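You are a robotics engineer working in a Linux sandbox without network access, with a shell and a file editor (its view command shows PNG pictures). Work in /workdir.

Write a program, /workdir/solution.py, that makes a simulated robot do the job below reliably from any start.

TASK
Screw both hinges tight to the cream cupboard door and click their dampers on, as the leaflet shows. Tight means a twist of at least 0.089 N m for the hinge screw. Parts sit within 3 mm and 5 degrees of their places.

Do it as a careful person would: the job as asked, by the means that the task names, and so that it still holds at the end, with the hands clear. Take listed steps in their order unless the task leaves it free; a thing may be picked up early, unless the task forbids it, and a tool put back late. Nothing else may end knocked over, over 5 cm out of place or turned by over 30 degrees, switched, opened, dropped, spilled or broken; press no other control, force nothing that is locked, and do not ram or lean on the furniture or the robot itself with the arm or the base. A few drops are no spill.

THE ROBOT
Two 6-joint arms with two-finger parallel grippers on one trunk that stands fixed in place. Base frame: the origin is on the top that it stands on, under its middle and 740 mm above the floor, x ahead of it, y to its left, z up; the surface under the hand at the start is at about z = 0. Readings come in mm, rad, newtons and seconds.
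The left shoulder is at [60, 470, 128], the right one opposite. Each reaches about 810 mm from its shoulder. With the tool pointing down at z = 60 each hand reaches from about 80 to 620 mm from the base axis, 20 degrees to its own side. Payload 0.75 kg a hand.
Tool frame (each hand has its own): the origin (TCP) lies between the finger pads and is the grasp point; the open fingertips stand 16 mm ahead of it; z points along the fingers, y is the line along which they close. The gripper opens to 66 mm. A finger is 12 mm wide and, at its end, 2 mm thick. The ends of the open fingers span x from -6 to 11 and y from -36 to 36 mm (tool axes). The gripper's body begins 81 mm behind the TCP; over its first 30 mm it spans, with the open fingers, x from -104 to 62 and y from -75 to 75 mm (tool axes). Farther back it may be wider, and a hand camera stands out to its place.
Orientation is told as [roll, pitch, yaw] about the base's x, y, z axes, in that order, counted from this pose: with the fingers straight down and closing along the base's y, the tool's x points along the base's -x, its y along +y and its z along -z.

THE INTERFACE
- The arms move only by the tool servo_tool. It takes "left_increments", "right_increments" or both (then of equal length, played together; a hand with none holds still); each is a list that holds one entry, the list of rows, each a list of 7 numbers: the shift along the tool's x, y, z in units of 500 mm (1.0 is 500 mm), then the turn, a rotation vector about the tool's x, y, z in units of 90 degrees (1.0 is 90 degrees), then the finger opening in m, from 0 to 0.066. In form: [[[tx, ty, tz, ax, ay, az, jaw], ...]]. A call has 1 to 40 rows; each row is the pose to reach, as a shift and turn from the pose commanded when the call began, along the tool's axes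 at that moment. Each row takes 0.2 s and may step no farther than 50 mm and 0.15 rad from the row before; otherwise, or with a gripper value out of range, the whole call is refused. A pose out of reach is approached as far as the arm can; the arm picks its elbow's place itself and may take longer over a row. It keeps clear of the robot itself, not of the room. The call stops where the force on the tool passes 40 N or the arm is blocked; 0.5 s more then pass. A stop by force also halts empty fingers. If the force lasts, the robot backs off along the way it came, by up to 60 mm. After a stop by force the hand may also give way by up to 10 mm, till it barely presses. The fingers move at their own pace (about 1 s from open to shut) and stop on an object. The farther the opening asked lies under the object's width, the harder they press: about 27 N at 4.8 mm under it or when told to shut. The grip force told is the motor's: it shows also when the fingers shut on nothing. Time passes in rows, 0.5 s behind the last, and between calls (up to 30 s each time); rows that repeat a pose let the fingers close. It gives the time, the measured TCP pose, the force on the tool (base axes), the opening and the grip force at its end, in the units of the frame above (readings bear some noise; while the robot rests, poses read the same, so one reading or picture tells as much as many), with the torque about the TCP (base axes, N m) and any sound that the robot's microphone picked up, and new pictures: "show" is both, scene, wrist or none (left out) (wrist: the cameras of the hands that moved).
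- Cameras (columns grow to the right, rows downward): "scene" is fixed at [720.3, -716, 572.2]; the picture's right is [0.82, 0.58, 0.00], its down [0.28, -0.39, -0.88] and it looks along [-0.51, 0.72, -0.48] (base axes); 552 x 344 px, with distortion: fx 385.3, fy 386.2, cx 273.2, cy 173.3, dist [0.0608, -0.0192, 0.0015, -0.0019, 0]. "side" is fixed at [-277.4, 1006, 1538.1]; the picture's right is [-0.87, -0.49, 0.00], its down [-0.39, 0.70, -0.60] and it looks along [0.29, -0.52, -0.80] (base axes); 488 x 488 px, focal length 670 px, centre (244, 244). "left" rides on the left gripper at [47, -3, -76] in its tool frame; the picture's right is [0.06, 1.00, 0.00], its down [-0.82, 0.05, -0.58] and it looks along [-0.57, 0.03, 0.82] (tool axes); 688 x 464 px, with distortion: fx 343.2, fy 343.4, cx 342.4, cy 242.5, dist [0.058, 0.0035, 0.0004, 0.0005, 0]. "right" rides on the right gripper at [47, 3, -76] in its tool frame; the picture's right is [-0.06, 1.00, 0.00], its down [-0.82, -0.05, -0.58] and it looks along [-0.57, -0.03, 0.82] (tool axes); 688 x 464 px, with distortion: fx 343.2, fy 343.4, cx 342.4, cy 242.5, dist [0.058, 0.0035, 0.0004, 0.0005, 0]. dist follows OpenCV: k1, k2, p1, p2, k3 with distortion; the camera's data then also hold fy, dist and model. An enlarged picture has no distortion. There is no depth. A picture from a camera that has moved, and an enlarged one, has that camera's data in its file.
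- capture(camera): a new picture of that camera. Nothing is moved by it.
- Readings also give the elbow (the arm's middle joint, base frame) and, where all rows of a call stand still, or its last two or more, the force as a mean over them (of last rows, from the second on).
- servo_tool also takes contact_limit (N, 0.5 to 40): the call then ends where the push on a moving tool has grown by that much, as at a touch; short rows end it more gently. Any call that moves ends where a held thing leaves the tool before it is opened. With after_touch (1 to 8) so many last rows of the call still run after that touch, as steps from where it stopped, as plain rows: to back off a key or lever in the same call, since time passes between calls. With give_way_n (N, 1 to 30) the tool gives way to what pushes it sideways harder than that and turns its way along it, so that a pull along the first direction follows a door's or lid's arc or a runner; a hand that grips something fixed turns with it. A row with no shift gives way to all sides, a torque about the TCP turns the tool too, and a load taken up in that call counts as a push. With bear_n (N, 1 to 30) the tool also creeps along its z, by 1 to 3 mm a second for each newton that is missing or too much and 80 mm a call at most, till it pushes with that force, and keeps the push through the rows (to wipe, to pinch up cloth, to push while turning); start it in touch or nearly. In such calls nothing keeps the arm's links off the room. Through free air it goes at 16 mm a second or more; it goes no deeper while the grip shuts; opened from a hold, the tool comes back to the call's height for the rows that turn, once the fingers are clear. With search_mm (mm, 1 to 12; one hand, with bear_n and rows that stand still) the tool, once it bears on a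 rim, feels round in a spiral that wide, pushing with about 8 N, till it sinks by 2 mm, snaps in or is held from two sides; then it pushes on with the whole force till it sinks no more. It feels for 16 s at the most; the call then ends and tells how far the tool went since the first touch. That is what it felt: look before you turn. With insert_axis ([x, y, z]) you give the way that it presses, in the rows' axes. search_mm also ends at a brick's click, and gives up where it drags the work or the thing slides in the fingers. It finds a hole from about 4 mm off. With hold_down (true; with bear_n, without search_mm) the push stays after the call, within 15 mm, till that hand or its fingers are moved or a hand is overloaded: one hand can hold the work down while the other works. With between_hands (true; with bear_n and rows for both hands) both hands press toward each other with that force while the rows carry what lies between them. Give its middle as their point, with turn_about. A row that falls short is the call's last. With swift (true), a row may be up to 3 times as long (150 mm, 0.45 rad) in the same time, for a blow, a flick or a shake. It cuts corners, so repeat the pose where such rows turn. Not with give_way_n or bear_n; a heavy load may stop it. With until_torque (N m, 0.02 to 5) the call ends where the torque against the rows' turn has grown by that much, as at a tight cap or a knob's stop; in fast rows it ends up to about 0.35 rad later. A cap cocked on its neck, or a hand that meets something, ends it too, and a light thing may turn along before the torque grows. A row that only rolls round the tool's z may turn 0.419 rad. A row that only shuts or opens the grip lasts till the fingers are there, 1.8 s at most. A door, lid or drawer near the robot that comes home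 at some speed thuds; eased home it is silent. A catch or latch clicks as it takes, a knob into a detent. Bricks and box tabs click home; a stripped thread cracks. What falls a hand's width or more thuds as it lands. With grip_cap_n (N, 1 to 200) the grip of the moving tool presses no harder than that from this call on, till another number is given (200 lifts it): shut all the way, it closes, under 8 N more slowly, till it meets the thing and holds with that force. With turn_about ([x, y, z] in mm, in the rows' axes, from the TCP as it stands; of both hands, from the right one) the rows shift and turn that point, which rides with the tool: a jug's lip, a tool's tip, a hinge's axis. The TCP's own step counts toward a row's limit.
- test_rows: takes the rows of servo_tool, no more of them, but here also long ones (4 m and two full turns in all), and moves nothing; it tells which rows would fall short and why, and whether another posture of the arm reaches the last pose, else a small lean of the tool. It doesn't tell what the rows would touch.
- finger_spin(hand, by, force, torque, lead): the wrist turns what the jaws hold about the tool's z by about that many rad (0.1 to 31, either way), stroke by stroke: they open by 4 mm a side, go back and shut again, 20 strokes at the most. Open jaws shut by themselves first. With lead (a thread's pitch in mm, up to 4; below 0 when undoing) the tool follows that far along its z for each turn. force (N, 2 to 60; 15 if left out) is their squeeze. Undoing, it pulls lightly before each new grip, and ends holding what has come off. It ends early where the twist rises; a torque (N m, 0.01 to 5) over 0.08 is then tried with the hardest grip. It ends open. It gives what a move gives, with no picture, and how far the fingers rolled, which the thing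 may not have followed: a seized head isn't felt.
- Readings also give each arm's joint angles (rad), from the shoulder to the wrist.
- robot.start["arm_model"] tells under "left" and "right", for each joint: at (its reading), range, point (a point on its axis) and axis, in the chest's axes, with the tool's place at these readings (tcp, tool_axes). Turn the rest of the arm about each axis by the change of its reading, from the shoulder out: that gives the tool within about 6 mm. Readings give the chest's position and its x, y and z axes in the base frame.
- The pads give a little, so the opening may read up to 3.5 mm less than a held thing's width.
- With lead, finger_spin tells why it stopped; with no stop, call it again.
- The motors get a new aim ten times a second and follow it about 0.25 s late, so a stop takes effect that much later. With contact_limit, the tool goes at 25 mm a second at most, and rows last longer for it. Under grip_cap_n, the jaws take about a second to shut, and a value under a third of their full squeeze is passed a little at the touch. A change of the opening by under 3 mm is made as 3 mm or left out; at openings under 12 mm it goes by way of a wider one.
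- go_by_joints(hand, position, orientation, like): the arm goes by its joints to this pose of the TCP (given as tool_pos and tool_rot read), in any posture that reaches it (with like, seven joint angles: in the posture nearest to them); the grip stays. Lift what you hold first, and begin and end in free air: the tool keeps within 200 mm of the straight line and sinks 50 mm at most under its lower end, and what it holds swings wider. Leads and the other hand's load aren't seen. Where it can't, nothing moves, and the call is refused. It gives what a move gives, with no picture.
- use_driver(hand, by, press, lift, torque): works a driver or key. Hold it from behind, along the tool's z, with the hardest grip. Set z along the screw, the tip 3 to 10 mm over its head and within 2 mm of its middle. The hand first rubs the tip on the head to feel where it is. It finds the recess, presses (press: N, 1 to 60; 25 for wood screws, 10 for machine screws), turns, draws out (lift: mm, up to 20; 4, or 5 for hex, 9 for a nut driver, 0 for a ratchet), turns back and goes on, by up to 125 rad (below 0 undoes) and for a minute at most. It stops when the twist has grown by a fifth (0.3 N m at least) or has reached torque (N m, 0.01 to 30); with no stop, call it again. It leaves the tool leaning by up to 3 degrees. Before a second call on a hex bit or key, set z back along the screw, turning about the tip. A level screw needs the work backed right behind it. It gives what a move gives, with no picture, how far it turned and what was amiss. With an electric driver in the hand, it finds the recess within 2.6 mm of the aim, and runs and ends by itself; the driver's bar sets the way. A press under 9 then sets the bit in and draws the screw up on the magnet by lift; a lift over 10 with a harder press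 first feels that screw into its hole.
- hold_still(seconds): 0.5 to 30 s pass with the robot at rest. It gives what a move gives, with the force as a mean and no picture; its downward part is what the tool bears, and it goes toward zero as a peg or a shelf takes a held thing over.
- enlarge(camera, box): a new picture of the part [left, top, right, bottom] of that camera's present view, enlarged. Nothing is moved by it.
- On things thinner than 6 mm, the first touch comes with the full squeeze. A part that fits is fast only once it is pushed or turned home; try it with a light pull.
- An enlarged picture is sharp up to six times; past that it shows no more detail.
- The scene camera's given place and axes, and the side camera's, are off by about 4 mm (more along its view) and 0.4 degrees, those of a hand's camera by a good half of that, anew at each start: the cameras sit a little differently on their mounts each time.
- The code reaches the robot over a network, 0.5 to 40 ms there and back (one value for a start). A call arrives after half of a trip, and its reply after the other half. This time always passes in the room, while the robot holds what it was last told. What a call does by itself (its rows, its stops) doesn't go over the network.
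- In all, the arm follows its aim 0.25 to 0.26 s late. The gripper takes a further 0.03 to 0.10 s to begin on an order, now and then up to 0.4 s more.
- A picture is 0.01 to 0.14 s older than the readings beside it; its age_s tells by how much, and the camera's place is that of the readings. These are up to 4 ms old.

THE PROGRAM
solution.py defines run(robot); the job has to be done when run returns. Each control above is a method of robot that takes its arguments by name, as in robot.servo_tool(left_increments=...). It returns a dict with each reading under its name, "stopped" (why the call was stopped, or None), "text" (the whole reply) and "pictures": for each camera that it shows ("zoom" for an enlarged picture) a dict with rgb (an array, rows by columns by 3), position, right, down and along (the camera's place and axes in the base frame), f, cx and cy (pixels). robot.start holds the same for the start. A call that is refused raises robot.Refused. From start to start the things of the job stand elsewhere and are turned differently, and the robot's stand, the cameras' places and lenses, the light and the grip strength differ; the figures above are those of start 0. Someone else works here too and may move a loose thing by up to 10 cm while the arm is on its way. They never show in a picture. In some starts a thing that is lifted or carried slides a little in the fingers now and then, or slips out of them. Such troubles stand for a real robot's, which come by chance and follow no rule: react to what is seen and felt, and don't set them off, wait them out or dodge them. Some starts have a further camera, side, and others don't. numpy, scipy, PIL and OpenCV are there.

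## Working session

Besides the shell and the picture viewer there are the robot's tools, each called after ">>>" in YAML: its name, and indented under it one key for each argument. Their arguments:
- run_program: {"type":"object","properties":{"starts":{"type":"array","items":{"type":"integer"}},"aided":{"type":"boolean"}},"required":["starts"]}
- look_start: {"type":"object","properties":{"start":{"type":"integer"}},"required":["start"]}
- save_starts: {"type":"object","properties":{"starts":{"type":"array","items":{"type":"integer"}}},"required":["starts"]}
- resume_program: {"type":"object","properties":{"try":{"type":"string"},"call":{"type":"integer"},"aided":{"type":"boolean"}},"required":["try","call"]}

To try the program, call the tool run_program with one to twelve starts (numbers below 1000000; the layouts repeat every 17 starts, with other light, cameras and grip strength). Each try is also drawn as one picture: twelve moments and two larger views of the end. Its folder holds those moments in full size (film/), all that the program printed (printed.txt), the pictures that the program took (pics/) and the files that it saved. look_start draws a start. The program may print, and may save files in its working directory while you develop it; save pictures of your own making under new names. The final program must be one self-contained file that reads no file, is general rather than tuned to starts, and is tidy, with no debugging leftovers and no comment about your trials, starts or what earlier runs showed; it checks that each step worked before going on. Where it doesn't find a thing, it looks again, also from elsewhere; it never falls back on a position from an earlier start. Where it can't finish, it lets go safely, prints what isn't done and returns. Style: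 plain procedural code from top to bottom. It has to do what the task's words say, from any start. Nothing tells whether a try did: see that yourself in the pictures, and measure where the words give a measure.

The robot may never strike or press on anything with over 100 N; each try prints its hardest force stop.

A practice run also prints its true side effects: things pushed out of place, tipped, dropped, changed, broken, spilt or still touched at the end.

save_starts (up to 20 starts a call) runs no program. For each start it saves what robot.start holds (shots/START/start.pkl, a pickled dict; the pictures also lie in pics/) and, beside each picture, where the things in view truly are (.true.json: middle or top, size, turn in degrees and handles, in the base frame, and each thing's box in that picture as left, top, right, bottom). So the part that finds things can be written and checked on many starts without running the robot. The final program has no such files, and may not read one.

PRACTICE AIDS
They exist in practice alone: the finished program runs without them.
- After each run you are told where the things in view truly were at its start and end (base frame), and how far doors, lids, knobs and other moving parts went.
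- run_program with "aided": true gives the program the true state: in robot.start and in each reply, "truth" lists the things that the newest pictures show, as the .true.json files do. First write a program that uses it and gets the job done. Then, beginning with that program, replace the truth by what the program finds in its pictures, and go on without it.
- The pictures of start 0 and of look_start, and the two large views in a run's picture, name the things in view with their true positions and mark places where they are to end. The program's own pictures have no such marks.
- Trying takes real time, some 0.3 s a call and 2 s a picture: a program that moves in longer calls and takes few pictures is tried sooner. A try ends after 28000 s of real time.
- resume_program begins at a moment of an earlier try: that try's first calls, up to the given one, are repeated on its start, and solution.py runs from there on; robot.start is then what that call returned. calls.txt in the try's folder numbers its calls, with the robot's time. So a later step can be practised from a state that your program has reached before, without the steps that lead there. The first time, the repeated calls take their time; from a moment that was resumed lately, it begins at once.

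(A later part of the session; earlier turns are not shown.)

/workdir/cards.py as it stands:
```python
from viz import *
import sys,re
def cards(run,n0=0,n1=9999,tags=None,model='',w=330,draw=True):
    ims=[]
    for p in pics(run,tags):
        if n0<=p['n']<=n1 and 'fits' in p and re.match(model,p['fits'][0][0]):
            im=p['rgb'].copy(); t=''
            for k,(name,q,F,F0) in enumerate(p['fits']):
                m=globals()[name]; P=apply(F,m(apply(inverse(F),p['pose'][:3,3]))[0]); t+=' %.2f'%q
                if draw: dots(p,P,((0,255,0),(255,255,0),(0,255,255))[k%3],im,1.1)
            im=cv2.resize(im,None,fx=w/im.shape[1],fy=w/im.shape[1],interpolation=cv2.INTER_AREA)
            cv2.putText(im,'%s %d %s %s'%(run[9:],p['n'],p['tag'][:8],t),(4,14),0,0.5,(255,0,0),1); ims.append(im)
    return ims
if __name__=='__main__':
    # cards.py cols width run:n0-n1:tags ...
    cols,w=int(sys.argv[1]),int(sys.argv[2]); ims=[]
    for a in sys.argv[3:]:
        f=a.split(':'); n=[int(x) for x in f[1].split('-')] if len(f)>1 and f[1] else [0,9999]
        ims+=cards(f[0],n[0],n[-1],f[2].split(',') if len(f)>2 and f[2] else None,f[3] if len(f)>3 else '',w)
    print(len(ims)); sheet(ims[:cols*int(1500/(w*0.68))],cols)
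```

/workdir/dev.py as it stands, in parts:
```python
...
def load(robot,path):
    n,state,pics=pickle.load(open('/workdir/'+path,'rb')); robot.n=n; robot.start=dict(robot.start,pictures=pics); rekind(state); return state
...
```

```bash
cd /workdir; cat src/c_door.py
```

```text
# ---------------------------------------------------------------- pictures


def project(picture, points, camera=None):
    camera = picture['pose'] if camera is None else camera
    local = (np.asarray(points, float) - camera[:3, 3]) @ camera[:3, :3]
    depth = np.maximum(local[..., 2], 1e-3)
    x, y = local[..., 0] / depth, local[..., 1] / depth
    if 'dist' in picture:
        k1, k2, p1, p2, k3 = picture['dist']
        r2 = np.minimum(x * x + y * y, 4)
        scale = 1 + r2 * (k1 + r2 * (k2 + r2 * k3))
        x, y = x * scale + 2 * p1 * x * y + p2 * (r2 + 2 * x * x), y * scale + p1 * (r2 + 2 * y * y) + 2 * p2 * x * y
    return np.stack([picture['f'] * x + picture['cx'], picture.get('fy', picture['f']) * y + picture['cy']], -1)


def rays(picture, pixels):
    matrix = np.array([[picture['f'], 0, picture['cx']], [0, picture.get('fy', picture['f']), picture['cy']], [0, 0, 1]])
    flat = cv2.undistortPoints(np.array(pixels, float).reshape(-1, 1, 2), matrix,
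                               np.array(picture.get('dist', np.zeros(5)), float)).reshape(-1, 2)
    return np.c_[flat, np.ones(len(flat))] @ picture['pose'][:3, :3].T


def on_plane(picture, pixels, height):
    eye, ways = picture['pose'][:3, 3], rays(picture, pixels)
    return eye + ways * ((height - eye[2]) / np.minimum(ways[:, 2], -0.05))[:, None]


def sample(image, pixels):
    """The image's values at these pixels, and zero outside of it."""
    flat = np.clip(pixels, -9, 9999).astype(np.float32).reshape(-1, 2)
    block = np.vstack([flat, np.zeros((-len(flat) % 512, 2), np.float32)]).reshape(-1, 512, 2)
    values = cv2.remap(image, block, None, cv2.INTER_LINEAR)
    return values.reshape((-1,) + image.shape[2:])[:len(flat)].reshape(pixels.shape[:-1] + image.shape[2:])


def blurred(image, sigma):
    return cv2.GaussianBlur(np.asarray(image, np.float32), (0, 0), sigma)


def finger_points(width, sign):
    """Corners of one finger in the tool frame."""
    sections = [(16, -2.6, 6.9, 1.8), (-10, -7, 12, 9), (-45, -16, 20, 24), (-81, -20, 20, 26)]
    return np.array([[x, sign * (width / 2 + y), z] for z, x0, x1, thick in sections
                     for x in (x0, x1) for y in (0, thick)], float)


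def without_fingers(picture, arm):
    """The picture with this arm's fingers taken out of its mask of free pixels."""
    free = picture['free'].astype(np.uint8)
    for sign in (-1, 1):
        corners = project(picture, apply(tool_now(arm), finger_points(arm['width'], sign)[:12]))
        cv2.fillConvexPoly(free, cv2.convexHull(np.clip(corners, -9999, 9999).astype(np.int32)), 0)
    return dict(picture, free=cv2.erode(free, np.ones((9, 9), np.uint8), borderValue=0).astype(np.float32))


def dress(picture, arm):
    """Adds the camera's true pose, and a mask of what the hand's own fingers leave free."""
    return without_fingers(dict(picture, pose=camera_now(arm), free=np.ones(picture['rgb'].shape[:2])), arm)


def look(robot, arm):
    return dress(robot.capture(camera=arm['side'])['pictures'][arm['side']], arm)


def zoom(robot, arm, centre, radius):
    """An enlarged picture of the ball round a point, or None if that is out of view."""
    lens, camera = robot.start['pictures'][arm['side']], camera_now(arm)
    middle = project(lens, centre, camera)
    half = max(39.0, lens['f'] * radius / max((centre - camera[:3, 3]) @ camera[:3, 2], 30))
    size = np.array(lens['rgb'].shape[1::-1])
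    if np.any(middle < 0) or np.any(middle > size):
        return None
    half = np.minimum([1.48 * half, half], size / 2)
    middle = np.clip(middle, half, size - half)
    box = np.r_[middle - half, middle + half].round().astype(int).tolist()
    return dress(robot.enlarge(camera=arm['side'], box=box)['pictures']['zoom'], arm)


# ---------------------------------------------------------------- the door, and calibration on it

DOOR_HALF = np.array([123.0, 173.0])
DOOR_TOP = 18.0
BORES = np.array([[-100.5, 100.0, DOOR_TOP], [-100.5, -100.0, DOOR_TOP]])
BORE_RADIUS = 17.4
SCREW_PLACES = np.array([[6.0, 24.0, 0.0], [6.0, -24.0, 0.0]])       # from the middle of a cup
PILOTS = (BORES[:, None] + SCREW_PLACES).reshape(-1, 3)
CALIBRATION_SPREAD = np.r_[[0.04] * 6, [3, 3, 5, 0.005, 0.005, 0.005], [60, 60, 5, 0.008, 0.008, 0.05]]


def ring(centre, radius, count):
    angles = np.arange(count) * 2 * np.pi / count
    outward = np.c_[np.cos(angles), np.sin(angles), np.zeros(count)]
    return np.asarray(centre, float) + radius * outward, outward


def outline(corners, height, spacing):
    """Points along a counter-clockwise polygon, with their outward normals."""
    points, normals = [], []
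    for a, b in zip(np.array(corners, float), np.roll(corners, -1, 0)):
        count = max(1, int(round(norm(b - a) / spacing)))
        for t in (np.arange(count) + 0.5) / count:
            points.append([*(a + (b - a) * t), height])
            normals.append(np.array([b[1] - a[1], a[0] - b[0], 0]) / norm(b - a))
    return np.array(points), np.array(normals)


def rectangle(x0, x1, y0, y1):
    return [(x0, y0), (x1, y0), (x1, y1), (x0, y1)]


def door_edges():
    """Points on the rim of the door's top face, with normals that point away from the cream."""
    parts = [outline(rectangle(-DOOR_HALF[0], DOOR_HALF[0], -DOOR_HALF[1], DOOR_HALF[1]), DOOR_TOP, 6.5)]
    for bore in BORES:
        points, outward = ring(bore, BORE_RADIUS, 28)
        parts.append((points, -outward))
    return np.vstack([p for p, _ in parts]), np.vstack([n for _, n in parts])


def edge_normals(picture, points, normals, tangents, camera=None):
    """The pixels of edge points and the edges' normals in the picture."""
    pixels = project(picture, points, camera)
    along = project(picture, points + 0.3 * tangents, camera) - pixels
    across = np.stack([along[..., 1], -along[..., 0]], -1) / (norm(along, axis=-1)[..., None] + 1e-9)
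    side = ((project(picture, points + 0.3 * normals, camera) - pixels) * across).sum(-1)
    return pixels, across * np.where(side < 0, -1, 1)[..., None]


def peaks(strength, offsets):
    """For each row the offset of its highest value, finer than the sampling, and that value."""
    best = np.clip(strength.argmax(1), 1, len(offsets) - 2)
    a, b, c = (strength[np.arange(len(best)), best + k] for k in (-1, 0, 1))
    fine = np.clip(0.5 * (a - c) / np.minimum(a - 2 * b + c, -1e-6), -1, 1)
    return offsets[best] + fine * (offsets[1] - offsets[0]), b


def find_pilots(picture, camera, green, cream):
    """Which pilot holes show as dark dots near their expected pixels, and where."""
    found, pixels = [], []
    for i, expected in enumerate(project(picture, PILOTS, camera)):
        radius = picture['f'] * 2.3 / max((PILOTS[i] - camera[:3, 3]) @ camera[:3, 2], 30)
        half = int(2 * radius + 7)
        x, y = expected.round().astype(int) - half
        patch = green[max(y, 0):max(y + 2 * half + 1, 0), max(x, 0):max(x + 2 * half + 1, 0)]
        if patch.shape != (2 * half + 1, 2 * half + 1):
            continue
        labels, count = ndimage.label(patch < 0.8 * cream)
        for label in range(1, count + 1):
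            dot = labels == label
            if dot.sum() != dot[1:-1, 1:-1].sum() or dot.sum() > 12 * radius ** 2 + 20:
                continue
            dot = ndimage.binary_dilation(dot, iterations=2)
            around = np.median(patch[ndimage.binary_dilation(dot) & ~dot])
            weights = np.clip(around - patch, 0, 0.5 * around) * dot + 1e-9
            centre = np.array(ndimage.center_of_mass(weights))[::-1] + (x, y)
            if norm(centre - expected) < 4:
                found.append(i)
                pixels.append(centre)
    return found, np.array(pixels).reshape(-1, 2)


def swing_onto_door(picture, green, cream, points, normals):
    """Turns the camera till the door's rim lies between cream and table."""
    rgb, camera = picture['rgb'].astype(np.float32), picture['pose']
    red = (rgb[..., 0] > 1.2 * rgb[..., 2]) & (green < 0.8 * cream)
    for width, step, count in ((7.5, 0.044, 3), (3.75, 0.017, 2)):
        inner, outer = blurred(green > 0.85 * cream, width / 3), blurred(red, width / 3)
        span = np.arange(-count, count + 1) * step
        cameras = [camera @ pose(rotation=turn(v)) for v in grid(span, span, span)]
        camera = max(cameras, key=lambda c: (sample(inner, project(picture, points - normals * width, c))
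                                             * sample(outer, project(picture, points + normals * width, c))).sum())
    return camera


def locate_camera(picture, rough):
    """The camera's pose from the door's rim, bores and pilot holes, with its weights; None if it is unsure."""
    green, camera = blurred(picture['rgb'][..., 1], 0.7), picture['pose']
    points, normals = door_edges()
    tangents, on_bore = np.cross(normals, UP), cdist(points, BORES).min(1) < BORE_RADIUS + 1
    face = project(picture, grid(np.linspace(-80, 100, 8), np.linspace(-150, 150, 8), [DOOR_TOP]))
    face = face[sample(picture['free'], face) > 0.5]
    if len(face) < 6:
        return None
    cream = np.percentile(sample(green, face), 80)
    if rough:
        camera = swing_onto_door(picture, green, cream, points, normals)
    for reach in (16, 12, 8, 5, 3, 2)[0 if rough else 2:]:
        pixels, across = edge_normals(picture, points, normals, tangents, camera)
        offsets = np.arange(-reach - 3, reach + 3.01, 0.5)
        profile = sample(green, pixels[:, None] + offsets[:, None] * across[:, None])
        inside = np.c_[np.repeat(profile[:, :1], 3, 1), profile[:, :-7]] > 0.8 * cream
        drop = (profile[:, :-4] - profile[:, 4:]) * inside * (1 - 0.3 * abs(offsets[2:-2]) / (reach + 3))
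        offset, strength = peaks(drop, offsets[2:-2])
        seen = pixels + offset[:, None] * across
        beyond = sample(picture['rgb'], seen + 3 * across).astype(float)
        side_face = ((project(picture, points * [1, 1, 0], camera) - pixels) * across).sum(1)
        usable = (sample(picture['free'], seen) > 0.9) & (on_bore | (reach > 8) | (side_face < 0.5) | (side_face > reach + 2))
        good = usable & (strength > 0.08 * cream) & (abs(offset) < reach) & (on_bore | (beyond[:, 0] > 1.15 * beyond[:, 2]))
        if good.sum() < 40:
            return None
        pilots, dots = find_pilots(picture, camera, green, cream) if reach < 6 else ([], np.zeros((0, 2)))

        def errors(change):
            moved = nudged(camera, change * [1, 1, 1, 0.01, 0.01, 0.01])
            return np.r_[((project(picture, points[good], moved) - seen[good]) * across[good]).sum(1),
                         2 * (project(picture, PILOTS[pilots], moved) - dots).ravel(), 0.003 * change]

        fit = least_squares(errors, np.zeros(6), loss='cauchy', f_scale=reach / 5, max_nfev=12)
        camera = nudged(camera, fit.x * [1, 1, 1, 0.01, 0.01, 0.01])
    if np.median(abs(fit.fun)) > 0.35 or np.sum(on_bore & good & (abs(offset) < 1)) < 0.4 * np.sum(on_bore & usable):
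        return None
    information = fit.jac.T @ fit.jac / 0.4 ** 2
    spread = np.linalg.inv(information) + np.diag([0.1, 0.1, 0.1, 0.06, 0.06, 0.06]) ** 2
    return camera, np.linalg.cholesky(np.linalg.inv(spread)).T * [1, 1, 1, 100, 100, 100]


def set_calibration(arm, fit):
    values = fit * CALIBRATION_SPREAD
    arm.update(fit=fit, offset=values[:6], mount=MOUNT[arm['side']] @ pose(values[6:9], turn(values[9:12])),
               base=pose(values[12:15], turn(values[15:])) @ arm['first base'])


def calibrate(arm):
    """Fits joint offsets, camera mount and the arm's place to all its views of the door."""
    def errors(fit):
        set_calibration(arm, fit)
        return np.concatenate([fit] + [weights @ gap(tool_at(arm, q) @ arm['mount'], camera)
                                       for q, camera, weights in arm['views']])

    fit = least_squares(errors, arm['fit'], loss='soft_l1' if len(arm['views']) < 8 else 'cauchy', f_scale=2.0, max_nfev=10, ftol=1e-3)
    set_calibration(arm, fit.x)
    return np.median(abs(fit.fun[18:]))


def find_door(picture):
    """The door's rough pose, from the largest cream patch of about its size; None without one."""
    cells = grid(np.arange(200, 680, 3), np.arange(-400, 400, 3), [DOOR_TOP]).reshape(160, -1, 3)
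    pixels = project(picture, cells)
    rgb = sample(picture['rgb'], pixels).astype(np.float32)
    bright = np.percentile(rgb[..., 1][rgb[..., 1] > 0], 93)
    cream = (rgb[..., 1] > 0.75 * bright) & (rgb[..., 1] > 0.88 * rgb[..., 0]) & (rgb[..., 2] < 0.97 * rgb[..., 1])
    hidden = sample(picture['free'], pixels) < 0.5
    votes = np.where(hidden, 0, np.where(cream, 1, -1)).astype(np.float32)
    size = (2 * DOOR_HALF[::-1] / 3).astype(int)
    score = cv2.blur(votes, tuple(size), borderType=cv2.BORDER_CONSTANT)
    best = np.unravel_index(score.argmax(), score.shape)
    return pose(cells[best] * [1, 1, 0]) if score.max() > 0.25 else None
```

```bash
cd /workdir; sed -n 68,660p runs/050_start9/trace.txt | grep -v -E 'best_fit|hover|register|find_load|play in feed|post_watcher' | cut -c1-190 | head -150
```

```text
## hinges 193
193-193 hint screw [-291. -153.    0.]
197-197 choose_way r 0
203   play in pick nose [-277.88 -150.25    0.8 ] tips [-292.39 -155.33    2.46] F (-2.90 -1.60 12.00) 
199-207 pick r screw True [-292.73 -155.11    4.41] w 7.70
215-217 sight_screw r blind None held [ 1.96  0.21 14.4 ] p51 skew-1 w 7.70 tip [-0.71 -1.34  5.33] axis [0.06 0.04 1.  ]
210-218 push_screw_in r False [-94.5 -76.   30.6] 
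224-226 sight_screw r blind None held [ 2.12  0.21 14.75] p51 skew-1 w 7.70 tip [-0.78  0.55  3.65] axis [ 0.04 -0.02  1.  ]
231-233 sight_screw r blind l held [ 2.31  0.26 13.88] p49 skew-0 w 7.70 tip [-0.4   0.19  5.35] axis [-0.03  0.01  1.  ]
238-240 sight_screw r blind None held [ 2.06  0.23 14.54] p49 skew-1 w 7.70 tip [ 0.21 -0.17  3.26] axis [ 0.01 -0.01  1.  ]
241   play in push_screw_in nose [-93.99 -76.08  16.25] tips [-91.63 -77.11  31.84] F (-3.40 -1.20 9.80) 
221-242 push_screw_in r True [-94.5 -76.   30.6] 
207-247 start_screw r True [-94.5 -76.   30.6] 
247-247 hint screw [-231. -144.    0.]
250-250 relay_way 3.96 r <[-270.  -204.     4.4] z[-0.99  0.03  0.16]>
250-250 choose_way r None
255   play in pick nose [-244.48 -151.51    2.08] tips [-228.4  -145.46    0.28] F (0.60 1.50 11.50) 
252-259 pick r screw True [-231.98 -145.58    4.49] w 7.90
259-259 relay_way 1.44 r <[-291.  -210.     4.4] z[-0.02  0.99  0.16]>
259-266 lay_down <[-291.  -210.     4.4] z[-0.02  0.99  0.16]>
266-266 choose_way r 0
272   play in pick nose [-290.67 -223.35    0.55] tips [-290.08 -207.99    2.23] F (0.20 2.10 10.20) 
268-276 pick r screw True [-289.69 -208.83    4.38] w 7.90
283-285 sight_screw r blind None held [ 2.27  0.32 14.48] p52 skew-8 w 7.70 tip [ 0.37 -0.99  4.9 ] axis [0.07 0.04 1.  ]
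289-291 sight_screw r blind None held [ 2.23  0.34 13.87] p49 skew-7 w 7.70 tip [ 0.28 -0.1   4.84] axis [-0.06 -0.02  1.  ]
292   play in push_screw_in nose [ -91.99 -122.39   17.7 ] tips [ -90.34 -121.34   33.18] F (-1.80 0.10 7.80) 
303-305 sight_screw r blind None held [ 0.6   0.25 16.06] p71 skew0 w 7.70 tip [-1.58 -0.7   4.21] axis [0.3  0.16 0.94]
278-306 push_screw_in r False [ -94.5 -124.    30.6] 
276-307 start_screw r False [ -94.5 -124.    30.6] 
307-307 relay_way 3.02 r <[-45.  -87.   22.4] z[-0.17  0.97  0.16]>
307-314 lay_down <[-45.  -87.   22.4] z[-0.17  0.97  0.16]>
314-314 choose_way l 0
317-317 choose_way l 0
319-319 relay_way 7.14 r <[-258.   -63.     4.4] z[-0.83 -0.54  0.16]>
319-319 choose_way r None
325   play in pick nose [-40.43 -99.54  21.21] tips [-43.05 -83.64  19.78] F (0.80 1.00 6.50) 
322-329 pick r screw True [-44.25 -85.32  22.56] w 7.70
329-329 relay_way 2.59 r <[-174.    12.     4.4] z[-0.96  0.24  0.16]>
329-336 lay_down <[-174.    12.     4.4] z[-0.96  0.24  0.16]>
336-336 choose_way r 0
341   play in pick nose [-158.53    7.17    0.38] tips [-173.38   11.18    1.97] F (-1.00 -1.00 6.50) 
338-345 pick r screw True [-173.05   11.11    4.39] w 7.90
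350-352 sight_screw r blind None held [ 1.42  0.18 15.09] p51 skew0 w 7.90 tip [ 0.34 -0.09  4.71] axis [0.07 0.03 1.  ]
353   play in push_screw_in nose [ -91.17 -123.19   19.05] tips [ -88.81 -122.57   34.49] F (-1.10 0.10 10.00) 
361-363 sight_screw r blind None held [ 1.84  0.18 14.3 ] p60 skew1 w 7.70 tip [-1.58 -0.52  4.15] axis [0.06 0.02 1.  ]
365-367 sight_screw r blind None held [ 1.55  0.16 14.04] p58 skew0 w 7.70 tip [0.03 0.38 4.67] axis [-0.02 -0.01  1.  ]
368   play in push_screw_in nose [ -91.89 -122.97   19.02] tips [ -90.1  -122.46   34.41] F (-4.90 -4.50 12.10) 
377-379 sight_screw r blind None held [ 1.88  0.24 13.71] p64 skew1 w 7.90 tip [-1.11 -0.62  4.45] axis [0.04 0.01 1.  ]
384-386 sight_screw r blind r held [ 1.88  0.24 13.71] p64 skew1 w 7.90 tip [-0.21  0.18  4.07] axis [0. 0. 1.]
391-393 sight_screw r blind r held [ 1.88  0.24 13.71] p64 skew1 w 7.90 tip [0.11 0.09 4.1 ] axis [ 0.   -0.01  1.  ]
400-402 sight_screw r blind None held [ 1.58  0.25 13.92] p65 skew1 w 7.90 tip [-0.29 -0.36  4.42] axis [0.03 0.01 1.  ]
403   play in push_screw_in nose [ -92.39 -124.78   19.32] tips [ -89.82 -123.96   34.85] F (-3.10 -2.00 10.80) 
412-414 sight_screw r blind None held [ 1.28  0.34 13.94] p69 skew2 w 7.70 tip [-1.    0.78  4.5 ] axis [0.07 0.04 1.  ]
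348-415 push_screw_in r False [ -94.5 -124.    30.6] 
345-416 start_screw r False [ -94.5 -124.    30.6] 
416-416 relay_way 2.46 r <[-255.   -87.     4.4] z[-0.97 -0.17  0.16]>
416-424 lay_down <[-255.   -87.     4.4] z[-0.97 -0.17  0.16]>
424-424 choose_way r 0
429   play in pick nose [-239.4   -83.35    0.84] tips [-254.62  -85.64    2.32] F (-2.90 -0.20 9.70) 
426-433 pick r screw True [-254.53  -86.01    4.68] w 7.70
439-441 sight_screw r blind None held [ 2.44  0.02 14.84] p48 skew4 w 7.70 tip [-0.14  0.11  4.95] axis [0.02 0.   1.  ]
442   play in push_screw_in nose [ -91.7  -123.29   17.72] tips [ -89.25 -122.6    33.74] F (-1.60 -0.30 9.10) 
449-451 sight_screw r blind None held [ 1.53  0.24 13.68] p55 skew3 w 7.90 tip [-0.41 -0.81  4.88] axis [0.05 0.02 1.  ]
452-454 sight_screw r blind None held [ 1.46  0.22 13.82] p55 skew3 w 7.90 tip [0.19 0.29 4.53] axis [-0. -0.  1.]
455   play in push_screw_in nose [ -91.43 -122.33   19.07] tips [ -89.26 -121.53   34.07] F (-3.30 -2.40 10.80) 
462-464 sight_screw r blind None held [ 1.71  0.22 13.39] p64 skew3 w 7.90 tip [-1.   -1.13  4.71] axis [0.05 0.03 1.  ]
436-465 push_screw_in r False [ -94.5 -124.    30.6] 
433-466 start_screw r False [ -94.5 -124.    30.6] 
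466-466 relay_way 3.22 r <[-234.  -234.     4.4] z[-0.97 -0.18  0.16]>
466-475 lay_down <[-234.  -234.     4.4] z[-0.97 -0.18  0.16]>
475-475 choose_way r 0
481   play in pick nose [-217.55 -229.9    -0.17] tips [-232.56 -233.24    1.44] F (-4.00 -0.40 10.30) 
477-485 pick r screw True [-232.45 -233.35    4.62] w 7.90
494-496 sight_screw r blind None held [ 1.34  0.24 13.13] p49 skew-1 w 7.90 tip [-0.28 -0.62  5.28] axis [0.03 0.01 1.  ]
500-502 sight_screw r blind None held [ 1.21  0.24 13.13] p50 skew-1 w 7.90 tip [0.22 0.2  4.86] axis [0.01 0.   1.  ]
503   play in push_screw_in nose [ -92.12 -121.51   19.39] tips [ -89.28 -121.03   33.48] F (-3.00 -2.00 12.60) 
488-507 push_screw_in r False [ -94.5 -124.    30.6] 
515-517 sight_screw r blind None held [ 1.09  0.27 12.76] p55 skew1 w 7.90 tip [-1.84 -0.86  5.57] axis [0.03 0.02 1.  ]
519-521 sight_screw r blind None held [ 1.    0.26 12.48] p55 skew1 w 7.90 tip [-0.04 -0.53  4.2 ] axis [-0.01 -0.    1.  ]
525-527 sight_screw r blind None held [ 1.18  0.25 12.89] p56 skew1 w 7.90 tip [-0.21 -0.13  4.11] axis [0.02 0.01 1.  ]
528   play in push_screw_in nose [ -91.97 -121.6    19.14] tips [ -89.11 -120.03   33.38] F (-0.80 0.90 9.80) 
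510-532 push_screw_in r False [ -94.5 -124.    30.6] 
485-533 start_screw r False [ -94.5 -124.    30.6] 
533-533 relay_way 2.81 r <[-231.    42.     4.4] z[-0.68 -0.72  0.16]>
533-541 lay_down <[-231.    42.     4.4] z[-0.68 -0.72  0.16]>
541-541 choose_way l 0
547   play in pick nose [-220.26   52.58    2.82] tips [-231.16   41.61    2.94] F (-0.50 -8.60 6.90) 
545-551 pick l screw True [-229.97   42.77    4.42] w 7.90
560-562 sight_screw l blind None held [ 1.97  0.11 17.13] p50 skew-1 w 7.50 tip [-1.79 -2.    4.28] axis [ 0.11 -0.16  0.98]
570-572 sight_screw l blind None held [ 2.85  0.02 17.01] p54 skew1 w 7.50 tip [-0.2   2.23  4.03] axis [ 0.03 -0.08  1.  ]
553-573 push_screw_in l False [ -94.5 -124.    30.6] 
551-574 start_screw l False [ -94.5 -124.    30.6] 
574-574 relay_way 3.87 l <[-75.  -18.   22.4] z[0.67 0.72 0.16]>
574-581 lay_down <[-75.  -18.   22.4] z[0.67 0.72 0.16]>
581-581 choose_way l 0
586-586 relay_way 6.85 l <[-252.   -42.     4.4] z[-0.96 -0.24  0.16]>
586-586 choose_way l None
592-592 relay_way 8.53 l <[-255.   -36.     4.4] z[0.9  0.41 0.16]>
592-592 choose_way l None
598-603 survey_again 
603-603 hint screw [-78. -21.   0.]
606-606 hint screw [  63. -588.    0.]
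609-609 hint screw [ 108. -561.    0.]
611-611 hint screw [ -84. -447.    0.]
613-613 relay_way 2.40 r <[-153.  -447.     4.4] z[ 0.69 -0.71  0.16]>
613-613 choose_way r None
617-621 survey_again 
621-621 hint screw [-141. -438.    0.]
623-623 relay_way 2.40 r <[ -84.  -414.     4.4] z[ 0.38 -0.91  0.16]>
623-623 choose_way r None
628   play in pick nose [-123.27 -444.52    0.83] tips [-139.94 -438.14    1.35] F (2.10 0.30 8.30) 
626-632 pick r screw True [-137.75 -439.62    4.73] w 7.90
632-632 relay_way 2.01 r <[ -90.  -507.     4.4] z[ 0.93 -0.33  0.16]>
632-640 lay_down <[ -90.  -507.     4.4] z[ 0.93 -0.33  0.16]>
640-640 choose_way r 0
646   play in pick nose [ -99.8  -501.43    1.32] tips [ -84.79 -504.99    2.38] F (3.30 -1.30 9.90) 
643-650 pick r screw True [ -86.35 -504.78    4.86] w 7.70
661-663 sight_screw r blind None held [ 2.99  0.2  14.78] p48 skew-3 w 7.70 tip [ 0.89 -2.2   5.44] axis [0.01 0.07 1.  ]
671-673 sight_screw r blind None held [ 2.79  0.12 14.13] p46 skew-2 w 7.70 tip [1.15 0.59 4.26] axis [-0.04  0.    1.  ]
679-681 sight_screw r blind None held [ 2.86  0.09 14.6 ] p48 skew-2 w 7.70 tip [ 0.11 -0.15  5.07] axis [0.02 0.02 1.  ]
682   play in push_screw_in nose [ -93.84 -123.55   16.61] tips [ -90.97 -121.82   32.73] F (-5.10 -4.90 12.00) 
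652-683 push_screw_in r True [ -94.5 -124.    30.6] 
650-688 start_screw r True [ -94.5 -124.    30.6] 
688-688 hint screw [-120. -309.    0.]
691-691 relay_way 2.84 r <[ -87.  -423.     4.4] z[ 0.18 -0.97  0.16]>
691-691 choose_way r None
697   play in pick nose [-105.89 -306.92    3.59] tips [-122.02 -307.9     2.98] F (-2.20 0.40 17.10) 
693-701 pick r screw True [-121.43 -307.07    4.97] w 7.90
701-701 relay_way 1.55 r <[ -84.  -351.     4.4] z[-0.68 -0.72  0.16]>
701-710 lay_down <[ -84.  -351.     4.4] z[-0.68 -0.72  0.16]>
710-710 choose_way r 0
715   play in pick nose [ -73.91 -341.34    1.46] tips [ -84.58 -352.52    1.85] F (-2.60 -1.40 10.70) 
712-719 pick r screw True [ -84.62 -351.1     4.64] w 7.70
729-731 sight_screw r blind None held [ 2.86  0.25 14.93] p46 skew-5 w 7.90 tip [ 0.33 -1.6   4.65] axis [0.05 0.02 1.  ]
739-741 sight_screw r blind None held [ 3.13  0.19 14.9 ] p45 skew-2 w 7.70 tip [ 0.05 -1.56  3.53] axis [-0.05  0.04  1.  ]
743-745 sight_screw r blind None held [ 3.19  0.23 15.03] p45 skew-1 w 7.70 tip [-0.09 -0.08  4.37] axis [0.   0.01 1.  ]
746   play in push_screw_in nose [-93.75 123.32  16.16] tips [-91.03 124.27  32.74] F (-3.20 -3.40 8.10) 
722-747 push_screw_in r True [-94.5 124.   30.6] 
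719-752 start_screw r True [-94.5 124.   30.6] 
752-752 hint screw [ 69. 393.   0.]
755-755 hint screw [171. 219.   0.]
757-757 hint screw [-18. 267.   0.]
759-759 hint screw [-171.   75.    0.]
761-761 hint screw [-138. -141.    0.]
765-765 hint screw [171. 135.   0.]
768-768 hint screw [171. 150.   0.]
770-770 hint screw [171. 165.   0.]
772-795 survey_again 
795-795 hint screw [-78. -21.   0.]
797-797 hint screw [ 69. 390.   0.]
```

```bash
cd /workdir; sed -n 998,1076p runs/050_start9/trace.txt | grep -v -E 'play in feed' | cut -c1-200
```

```text
## screws 1290
1291-1292 bend_wrist True
1294-1294 best_fit handle_model q 0.52 <[ -20.  -272.1  149.2] z[0. 0. 1.]> d 
1292-1294 locate_driver True
1294-1296 bend_wrist True
1299-1299 best_fit handle_model q 0.68 <[ -17.  -268.1  140. ] z[ 0.   -0.01  1.  ]> d [ 3.01  4.02 -9.18]
1298-1299 find_handle <[ -17.  -268.1  140. ] z[ 0.   -0.01  1.  ]> [ 3.01  4.02 -9.18] [ 0.34  0.   -0.24] tool [ -19.68 -271.6   203.79]
1290-1304 take_driver True
1308-1308 best_fit head_model q 0.43 <[-93.2  76.8  31.2] z[0. 0. 1.]> d [1.26 0.78 0.63]
1308-1308 register l True [-0.05 -0.34  0.24]
1308-1308 best_fit bit_model q 0.85 <[-93.9  79.4  55.1] z[-0.06 -0.05  1.  ]> d 
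1307-1308 sight_bit [143.55  -1.29   1.56] [158.06  58.06 114.65]
1311-1311 best_fit head_model q 0.61 <[-94.3  76.9  30.9] z[0. 0. 1.]> d [0.24 0.85 0.29]
1311-1311 register l True [-0.55 -0.6  -0.09]
1311-1311 best_fit bit_model q 0.77 <[-91.3  76.9  54.1] z[ 0.02 -0.03  1.  ]> d 
1310-1311 sight_bit [144.69  -5.13  -0.47] [-155.31  127.41  101.87]
1305-1311 locate_bit True [143.46  -0.98   0.83] tip [ 0.06  3.84 24.74]
1311-1313 hover r True at [-94.73  76.21  41.9 ] miss [-0.23  0.21  0.3 ]
1314   play in drive_screw nose [-94.    75.44  33.33] tips [-87.36  89.1  176.8 ] F (0.30 2.60 2.60) 
1304-1325 drive_screw True
1330-1330 best_fit block_hole_model q 0.67 <[ -18.  -270.1   68.8] z[0. 0. 1.]> d [-1.01 -1.97 -1.16]
1330-1330 register l True [ 0.25 -0.13  0.07]
1330-1330 best_fit bit_model q 0.64 <[ -16.5 -277.1  105.5] z[-0.04 -0.03  1.  ]> d 
1329-1330 sight_bit [125.81  -9.88  -2.02] [ 98.34 270.64 140.71]
1334-1334 best_fit block_hole_model q 0.60 <[ -16.2 -268.7   67.5] z[0. 0. 1.]> d [ 0.85 -0.57 -2.52]
1334-1334 register l True [ 0.77 -0.36  1.36]
1334-1334 best_fit bit_model q 0.77 <[ -13.2 -266.    87.8] z[-0.04 -0.03  1.  ]> d 
1333-1334 sight_bit [143.61  -0.77   6.95] [-241.15  138.97  175.33]
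1336-1336 best_fit block_hole_model q 0.65 <[ -16.  -269.7   69. ] z[0. 0. 1.]> d [ 1.05 -1.59 -1.05]
1336-1336 register l True [0.23 0.07 0.25]
1336-1336 best_fit bit_model q 0.74 <[ -14.1 -264.6   88.3] z[-0.03 -0.04  1.  ]> d 
1335-1336 sight_bit [143.35   1.19   6.93] [-196.17  233.81  122.31]
1327-1336 locate_bit True [144.45  -1.99   7.8 ] tip [ 5.12  1.08 17.19]
1336-1339 hover r True at [ -17.72 -267.85   76.8 ] miss [-0.7   0.27 -0.2 ]
1340   play in return_driver nose [  -7.07 -268.08   72.77] tips [  -0.01 -263.35  217.22] F (1.00 2.00 8.40) click
1342-1344 hover r True at [ -12.51 -268.14   76.67] miss [ 0.51 -0.02 -0.33]
1345   play in return_driver nose [  -1.29 -267.96   72.79] tips [   4.82 -262.61  217.25] F (3.30 1.40 9.40) click
1347-1349 hover r True at [ -20.88 -267.92   76.2 ] miss [ 0.14  0.21 -0.8 ]
1350   play in return_driver nose [ -11.55 -266.8    72.96] tips [  -3.68 -262.63  217.37] F (0.30 0.80 10.50) click
1352-1358 hover r True at [ -15.12 -265.21   76.21] miss [-0.1  -0.55 -0.79]
1359   play in return_driver nose [  -4.53 -262.6    72.65] tips [   2.83 -258.8   217.1 ] F (3.30 -0.40 8.70) click
1361-1364 hover r True at [ -18.68 -271.57   76.26] miss [ 0.34  0.02 -0.74]
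1365   play in return_driver nose [  -8.66 -269.51   72.9 ] tips [  -1.84 -265.48  217.38] F (0.60 -0.80 9.70) click
1367-1369 hover r True at [ -19.17 -265.41   77.3 ] miss [-0.16 -0.74  0.3 ]
1370   play in return_driver nose [  -9.38 -263.41   72.87] tips [  -1.3  -259.88  217.3 ] F (0.30 0.50 10.10) click
1372-1375 hover r True at [ -15.09 -271.54   77.7 ] miss [-0.07  0.06  0.7 ]
1376   play in return_driver nose [  -5.2  -270.73   73.58] tips [   1.9  -266.41  218.03] F (0.90 2.20 9.90) click
1378-1382 hover r True at [  -9.32 -268.47   77.21] miss [-0.3  -0.34  0.21]
1383   play in return_driver nose [   1.24 -266.73   73.7 ] tips [   8.32 -262.38  218.16] F (2.40 0.40 9.80) click
1385-1387 hover r True at [ -24.5  -267.88   77.17] miss [0.51 0.25 0.17]
1388   play in return_driver nose [ -14.17 -265.79   73.49] tips [  -8.01 -261.98  218.  ] F (0.30 1.00 10.20) click
1390-1392 hover r True at [ -12.78 -261.12   78.01] miss [0.24 0.08 1.01]
1393   play in return_driver nose [  -3.25 -259.09   73.45] tips [   4.18 -255.37  217.9 ] F (-0.60 -0.10 9.70) click
1395-1398 hover r True at [ -20.81 -275.87   77.47] miss [ 0.21 -0.82  0.47]
1399   play in return_driver nose [ -10.18 -273.45   73.42] tips [  -2.65 -269.98  217.88] F (2.40 -1.70 9.80) click
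1401-1402 hover r True at [ -21.14 -261.3    77.56] miss [-0.12 -0.1   0.56]
1403   play in return_driver nose [ -11.7  -258.51   73.37] tips [  -3.71 -255.21  217.81] F (1.40 -0.70 10.00) click
1405-1407 hover r True at [ -13.61 -275.2    77.15] miss [-0.59 -0.14  0.15]
1408   play in return_driver nose [  -2.78 -273.49   73.23] tips [   4.8  -269.78  217.67] F (0.80 0.10 10.60) click
1410-1412 hover r True at [  -4.72 -267.87   76.62] miss [ 0.3   0.26 -0.38]
1413   play in return_driver nose [   3.7  -266.46   69.33] tips [  12.72 -262.46  213.69] F (3.50 0.60 0.80) click
1415-1417 hover r True at [ -29.07 -268.31   76.45] miss [-0.05 -0.18 -0.55]
1418   play in return_driver nose [ -19.29 -266.71   71.82] tips [ -11.91 -263.12  216.28] F (3.00 -0.70 9.10) click
1420-1423 hover r True at [ -11.89 -257.69   76.68] miss [-0.87  0.04 -0.32]
1424   play in return_driver nose [  -9.34 -257.67   58.96] tips [   4.2  -251.77  202.9 ] F (3.50 -0.30 3.60) click
1430-1430 best_fit handle_model q 0.00 <[ -16.2 -255.   141.1] z[0. 0. 1.]> d [ 0.84 13.12 -8.92]
1429-1430 find_handle None   tool [  -9.85 -256.53  211.89]
1431-1433 bend_wrist True
1325-1433 return_driver False
## driven 1433
```

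```bash
cd /workdir; python3 cards.py 3 500 050_start9:1327-1336 050_start9:1429-1430; grep -n -i -E "driver|hinge|side eff|force" runs/050_start9/printed.txt | head; ls runs/050_start9 runs/050_start9/film
```

```text
4
1:cal@114 hinges@193 screws@861 driven@992 dampers@1530 Not done: 1 drivers to put back
runs/050_start9:
cal.pkl
calls.txt
dampers.pkl
driven.pkl
film
film.png
hinges.pkl
log.pkl
pics
pics.pkl
printed.txt
screws.pkl
solution.py
trace.txt

runs/050_start9/film:
00_0s.png
01_61s.png
02_174s.png
03_298s.png
04_468s.png
05_885s.png
06_1094s.png
07_1506s.png
08_1859s.png
09_2294s.png
10_3130s.png
11_3431s.png
```

View /workdir/v/a.png

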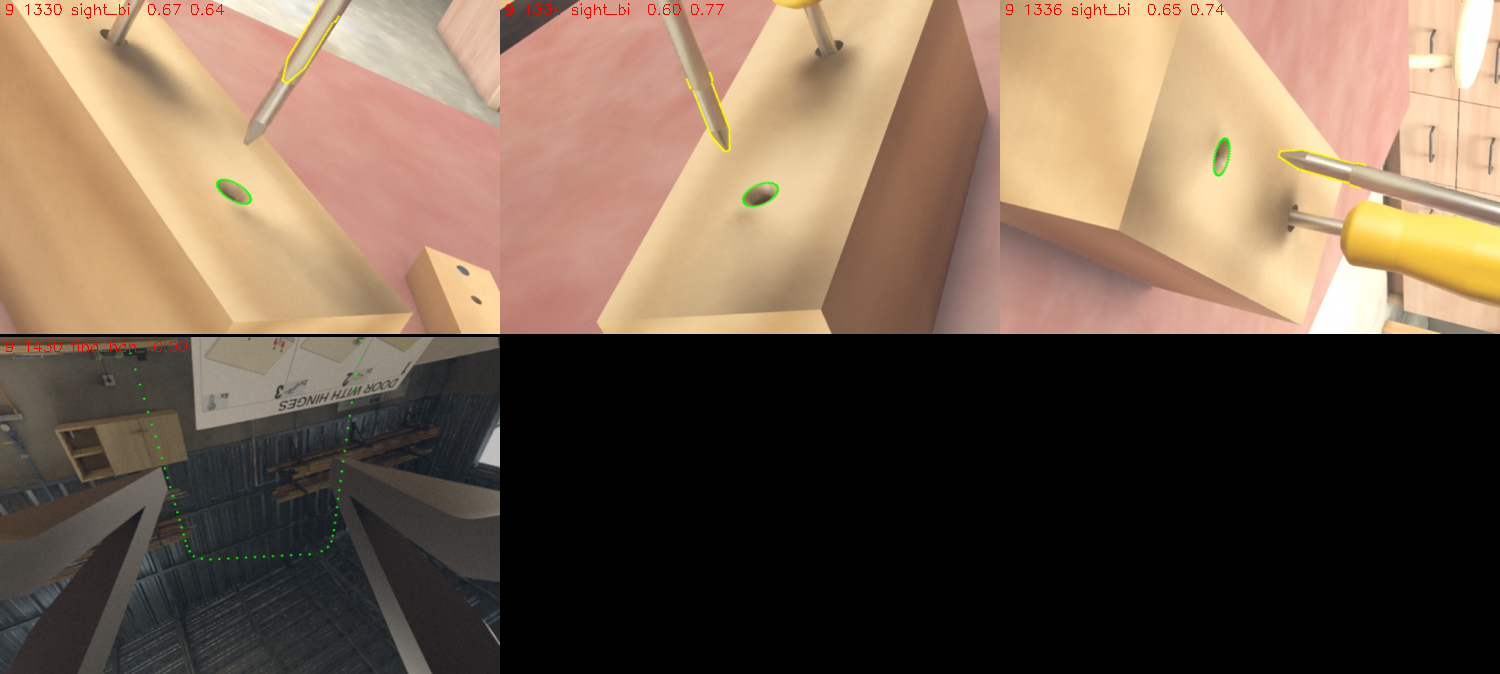

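```bash
cd /workdir; cat viz.py; python3 - <<'E'
import pickle
L=pickle.load(open('runs/050_start9/log.pkl','rb'))
for n,name,k,r in L:
    if 1325<=n<=1345 or n>=1420 and n<1434:
        t=[x for x in r.get('truth',[]) if 'driver' in str(x.get('name','')) or 'block' in str(x.get('name',''))] if isinstance(r.get('truth'),list) else r.get('truth')
        print(n,name,list(k)[0][:5],r.get('time'),r.get('right_tool_pos'),r.get('right_tool_rot'),r.get('right_grip_width'),r.get('heard'),str(t)[:200] if name!='servo_tool' else '')
E
```

```text
from lib import *
def unpack(p):
    if p['rgb'].ndim==3: return p
    rgb=cv2.imdecode(p['rgb'],1); return dict(p,rgb=rgb,free=np.unpackbits(p['free'])[:rgb.shape[0]*rgb.shape[1]].reshape(rgb.shape[:2]).astype(np.float32))
def pics(run,tag=None): return [unpack(p) for p in pickle.load(open(f'runs/{run}/pics.pkl','rb')) if tag is None or p['tag'] in (tag if isinstance(tag,(list,tuple)) else [tag])]
def sheet(ims,cols=2,scale=1.,out='v/a.png'):
    ims=[cv2.resize(np.ascontiguousarray(i),None,fx=scale,fy=scale,interpolation=cv2.INTER_CUBIC if scale>1 else cv2.INTER_AREA) for i in ims]
    h=max(i.shape[0] for i in ims); w=max(i.shape[1] for i in ims); rows=(len(ims)+cols-1)//cols
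    M=np.zeros((rows*h,cols*w,3),np.uint8)
    for k,i in enumerate(ims): M[k//cols*h:k//cols*h+i.shape[0],k%cols*w:k%cols*w+i.shape[1]]=i if i.ndim==3 else i[...,None]
    cv2.imwrite(out,M[...,::-1])
def dots(p,P,col=(0,255,0),im=None,r=1):
    im=p['rgb'].copy() if im is None else im
    for u in project(p,P).reshape(-1,2):
        if abs(u).max()<5000: cv2.circle(im,tuple((u*16).astype(int).tolist()),int(r*16),col,-1,cv2.LINE_AA,4)
    return im
def flat(p,F,x0,x1,y0,y1,s=8,g=10):
    xs=np.arange(x0,x1,1/s); ys=np.arange(y1,y0,-1/s); X,Y=np.meshgrid(xs,ys)
    im=np.ascontiguousarray(sample(p['rgb'],project(p,apply(F,np.stack([X,Y,0*X],-1)))))
    if g:
        for x in np.arange(np.ceil(x0/g)*g,x1,g):
            for y in np.arange(np.ceil(y0/g)*g,y1,g): cv2.drawMarker(im,(int(round((x-x0)*s)),int(round((y1-y)*s))),(0,255,0),cv2.MARKER_CROSS,15 if x==0 and y==0 else 5)
    return im
def tri(obs):
    A=np.zeros((3,3));b=np.zeros(3);L=[]
    for p,u in obs:
        d=rays(p,u)[0]; d/=norm(d); M=np.eye(3)-np.outer(d,d); A+=M; b+=M@p['pose'][:3,3]; L.append((M,p['pose'][:3,3]))
    x=np.linalg.solve(A,b); return x,[round(norm(M@(x-o)),2) for M,o in L]
def state(run,name): return pickle.load(open(f'runs/{run}/{name}.pkl','rb'))[1]
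def hmap(H):
    lv=np.digitize(H,[1,13,19,23,33,46,76,121,181,236]); pal=np.array([[0,0,0],[0,0,200],[60,60,60],[0,140,255],[0,220,220],[0,220,0],[200,220,0],[255,160,0],[255,60,0],[255,0,200],[255,255,255]],np.uint8)
    return pal[lv][::-1,::-1]
import json,glob
def truths(s):
    th={}
    for f in glob.glob(f'shots/{s}/pics/*.true.json'):
        for t in json.load(open(f))['things']: th[(t['name'],tuple(t['centre']))]=t
    T=list(th.values()); d=[t for t in T if t['name']=='cupboard door'][0]['centre']
    for t in T: t['p']=np.array(t['centre'])-[d[0],d[1],0]
    return T,d
def replay(run):
    j=state(run,'cal')
    for a in j['arms'].values(): calibrate(a)
    j.update(tall=np.full(FLOOR.shape, TALL), occupied=np.ones(FLOOR.shape, bool), sightings=np.zeros(FLOOR.shape),votes={colour: np.zeros(FLOOR.shape) for colour in COLOUR_HEIGHTS})
    left, right = j['arms'].values()
    ahead, aside, _ = np.moveaxis(apply(inverse(left['base']), CELLS), -1, 0)
    j['bench'] = ((ahead > 30) & (ahead < 720) & (abs(aside) < 620) & (disc(shoulder_of(left), 680) | disc(shoulder_of(right), 680) | (FLOOR > 0)))
    for p in pics(run,'survey'):
        a=j['arms'][p['side']]; p['pose']=tool_at(a,p['q'])@a['mount']; note_picture(j,a,p)
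    map_tall_things(j); return j
def vmap(j,T=()):
    im=hmap(j['heights'])[::-1,::-1]//2
    m=j['votes']['metal']*j['occupied']; o=j['votes']['orange']*j['occupied']
    im[m>0]=(200,200,0); im[m>1]=(255,255,255); im[o>0]=(255,0,0); im[~j['bench']]//=2
    im=np.ascontiguousarray(im)
    for t in T:
        if t['name']=='hinge screw': cv2.circle(im,tuple(int(v) for v in cell_of(t['p'])[::-1]),8,(0,255,0),1)
    return im[::-1,::-1]
1325 servo_tool right 3009.4 [359.6, 46.1, 189.4] [1.188, -1.452, -0.122] 41.6 None 
1326 servo_tool left_ 3014.7 [359.7, 46.7, 192.2] [1.229, -1.454, -0.162] 41.6 None 
1327 servo_tool right 3017.8 [429.1, -303.6, 222.0] [1.11, -1.429, -0.714] 41.6 None 
1328 servo_tool left_ 3025.4 [428.5, -304.1, 221.6] [1.103, -1.429, -0.709] 41.6 None 
1329 servo_tool left_ 3026.7 [428.4, -304.2, 221.6] [1.103, -1.429, -0.709] 41.6 None 
1330 enlarge camer None None None None None [{'name': 'electric cross screwdriver', 'centre': [410.0, -289.0, 240.0], 'size': [42.0, 42.0, 134.0], 'yaw': -64.0, 'tilt': 3, 'foot_top_z': [172.0, 308.0]}, {'name': 'electric cross screwdriver shaf
1331 servo_tool left_ 3032.8 [428.1, -304.5, 221.6] [1.103, -1.429, -0.709] 41.6 None 
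1332 servo_tool left_ 3037.7 [427.9, -305.0, 221.6] [1.105, -1.431, -0.71] 41.6 None 
1333 servo_tool left_ 3044.2 [427.7, -305.2, 221.8] [1.109, -1.431, -0.714] 41.6 None 
1334 enlarge camer None None None None None [{'name': 'electric cross screwdriver', 'centre': [409.0, -290.0, 240.0], 'size': [42.0, 42.0, 134.0], 'yaw': -64.0, 'tilt': 3, 'foot_top_z': [172.0, 308.0]}, {'name': 'electric cross screwdriver shaf
1335 servo_tool left_ 3050.8 [427.6, -305.5, 222.0] [1.112, -1.431, -0.719] 41.6 None 
1336 enlarge camer None None None None None [{'name': 'electric cross screwdriver', 'centre': [409.0, -291.0, 240.0], 'size': [42.0, 42.0, 134.0], 'yaw': -64.0, 'tilt': 4, 'foot_top_z': [172.0, 308.0]}, {'name': 'electric cross screwdriver shaf
1337 servo_tool right 3053.2 [427.7, -304.6, 211.1] [0.882, -1.393, -0.487] 41.6 None 
1338 servo_tool right 3055.7 [429.0, -304.3, 212.4] [0.926, -1.398, -0.53] 41.6 None 
1339 servo_tool right 3058.3 [427.8, -305.9, 211.9] [0.944, -1.396, -0.548] 41.6 None 
1340 servo_tool right 3060.6 [431.8, -308.4, 207.6] [1.179, -1.435, -0.793] 41.6 None 
1341 servo_tool right 3061.5 [431.8, -308.7, 207.5] [1.173, -1.433, -0.789] 41.6 None 
1342 servo_tool right 3062.8 [432.1, -309.2, 219.8] [1.173, -1.424, -0.792] 41.6 None 
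1343 servo_tool right 3065.1 [432.2, -305.7, 212.1] [0.909, -1.389, -0.517] 41.6 None 
1344 servo_tool right 3067.6 [432.9, -305.9, 211.8] [0.931, -1.398, -0.539] 41.6 None 
1345 servo_tool right 3070.0 [436.7, -307.8, 207.6] [1.188, -1.443, -0.804] 41.6 None 
1420 servo_tool right 3215.3 [418.7, -307.7, 220.1] [1.173, -1.422, -0.79] 41.6 None 
1421 servo_tool right 3217.7 [433.9, -294.4, 212.2] [0.916, -1.393, -0.515] 41.6 None 
1422 servo_tool right 3220.2 [435.5, -295.6, 211.3] [0.902, -1.396, -0.513] 41.6 None 
1423 servo_tool right 3222.8 [434.4, -295.1, 211.6] [0.911, -1.391, -0.513] 41.6 None 
1424 servo_tool right 3225.1 [435.6, -296.5, 193.8] [0.951, -1.403, -0.564] 41.6 None 
1425 servo_tool right 3228.7 [436.6, -294.7, 145.1] [0.956, -1.415, -0.571] 41.6 None 
1426 servo_tool right 3229.6 [436.6, -294.7, 144.7] [0.956, -1.412, -0.572] 41.6 None 
1427 servo_tool right 3231.1 [436.5, -295.0, 144.2] [0.942, -1.408, -0.56] 65.6 click 
1428 servo_tool right 3233.2 [435.8, -294.0, 201.5] [0.995, -1.403, -0.605] 65.8 None 
1429 servo_tool right 3234.3 [435.9, -294.0, 202.0] [1.0, -1.403, -0.611] 65.8 None 
1430 capture camer None None None None None [{'name': 'electric cross screwdriver shaft', 'centre': [377.0, -344.0, 169.0], 'moves': 'turns', 'axis': [-0.15, -0.26, -0.95], 'pivot': [384.0, -332.0, 216.0], 'now': -15633.1, 'shut_open': [0.0, 36
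1431 servo_tool right 3236.5 [434.3, -292.4, 253.0] [1.032, -1.396, -0.633] 65.6 None 
1432 servo_tool right 3239.2 [394.0, -469.8, 468.9] [-3.123, -1.15, 3.12] 65.6 None 
1433 servo_tool right 3244.1 [309.2, -474.2, 342.4] [-0.007, -0.302, -0.019] 65.6 None 
```

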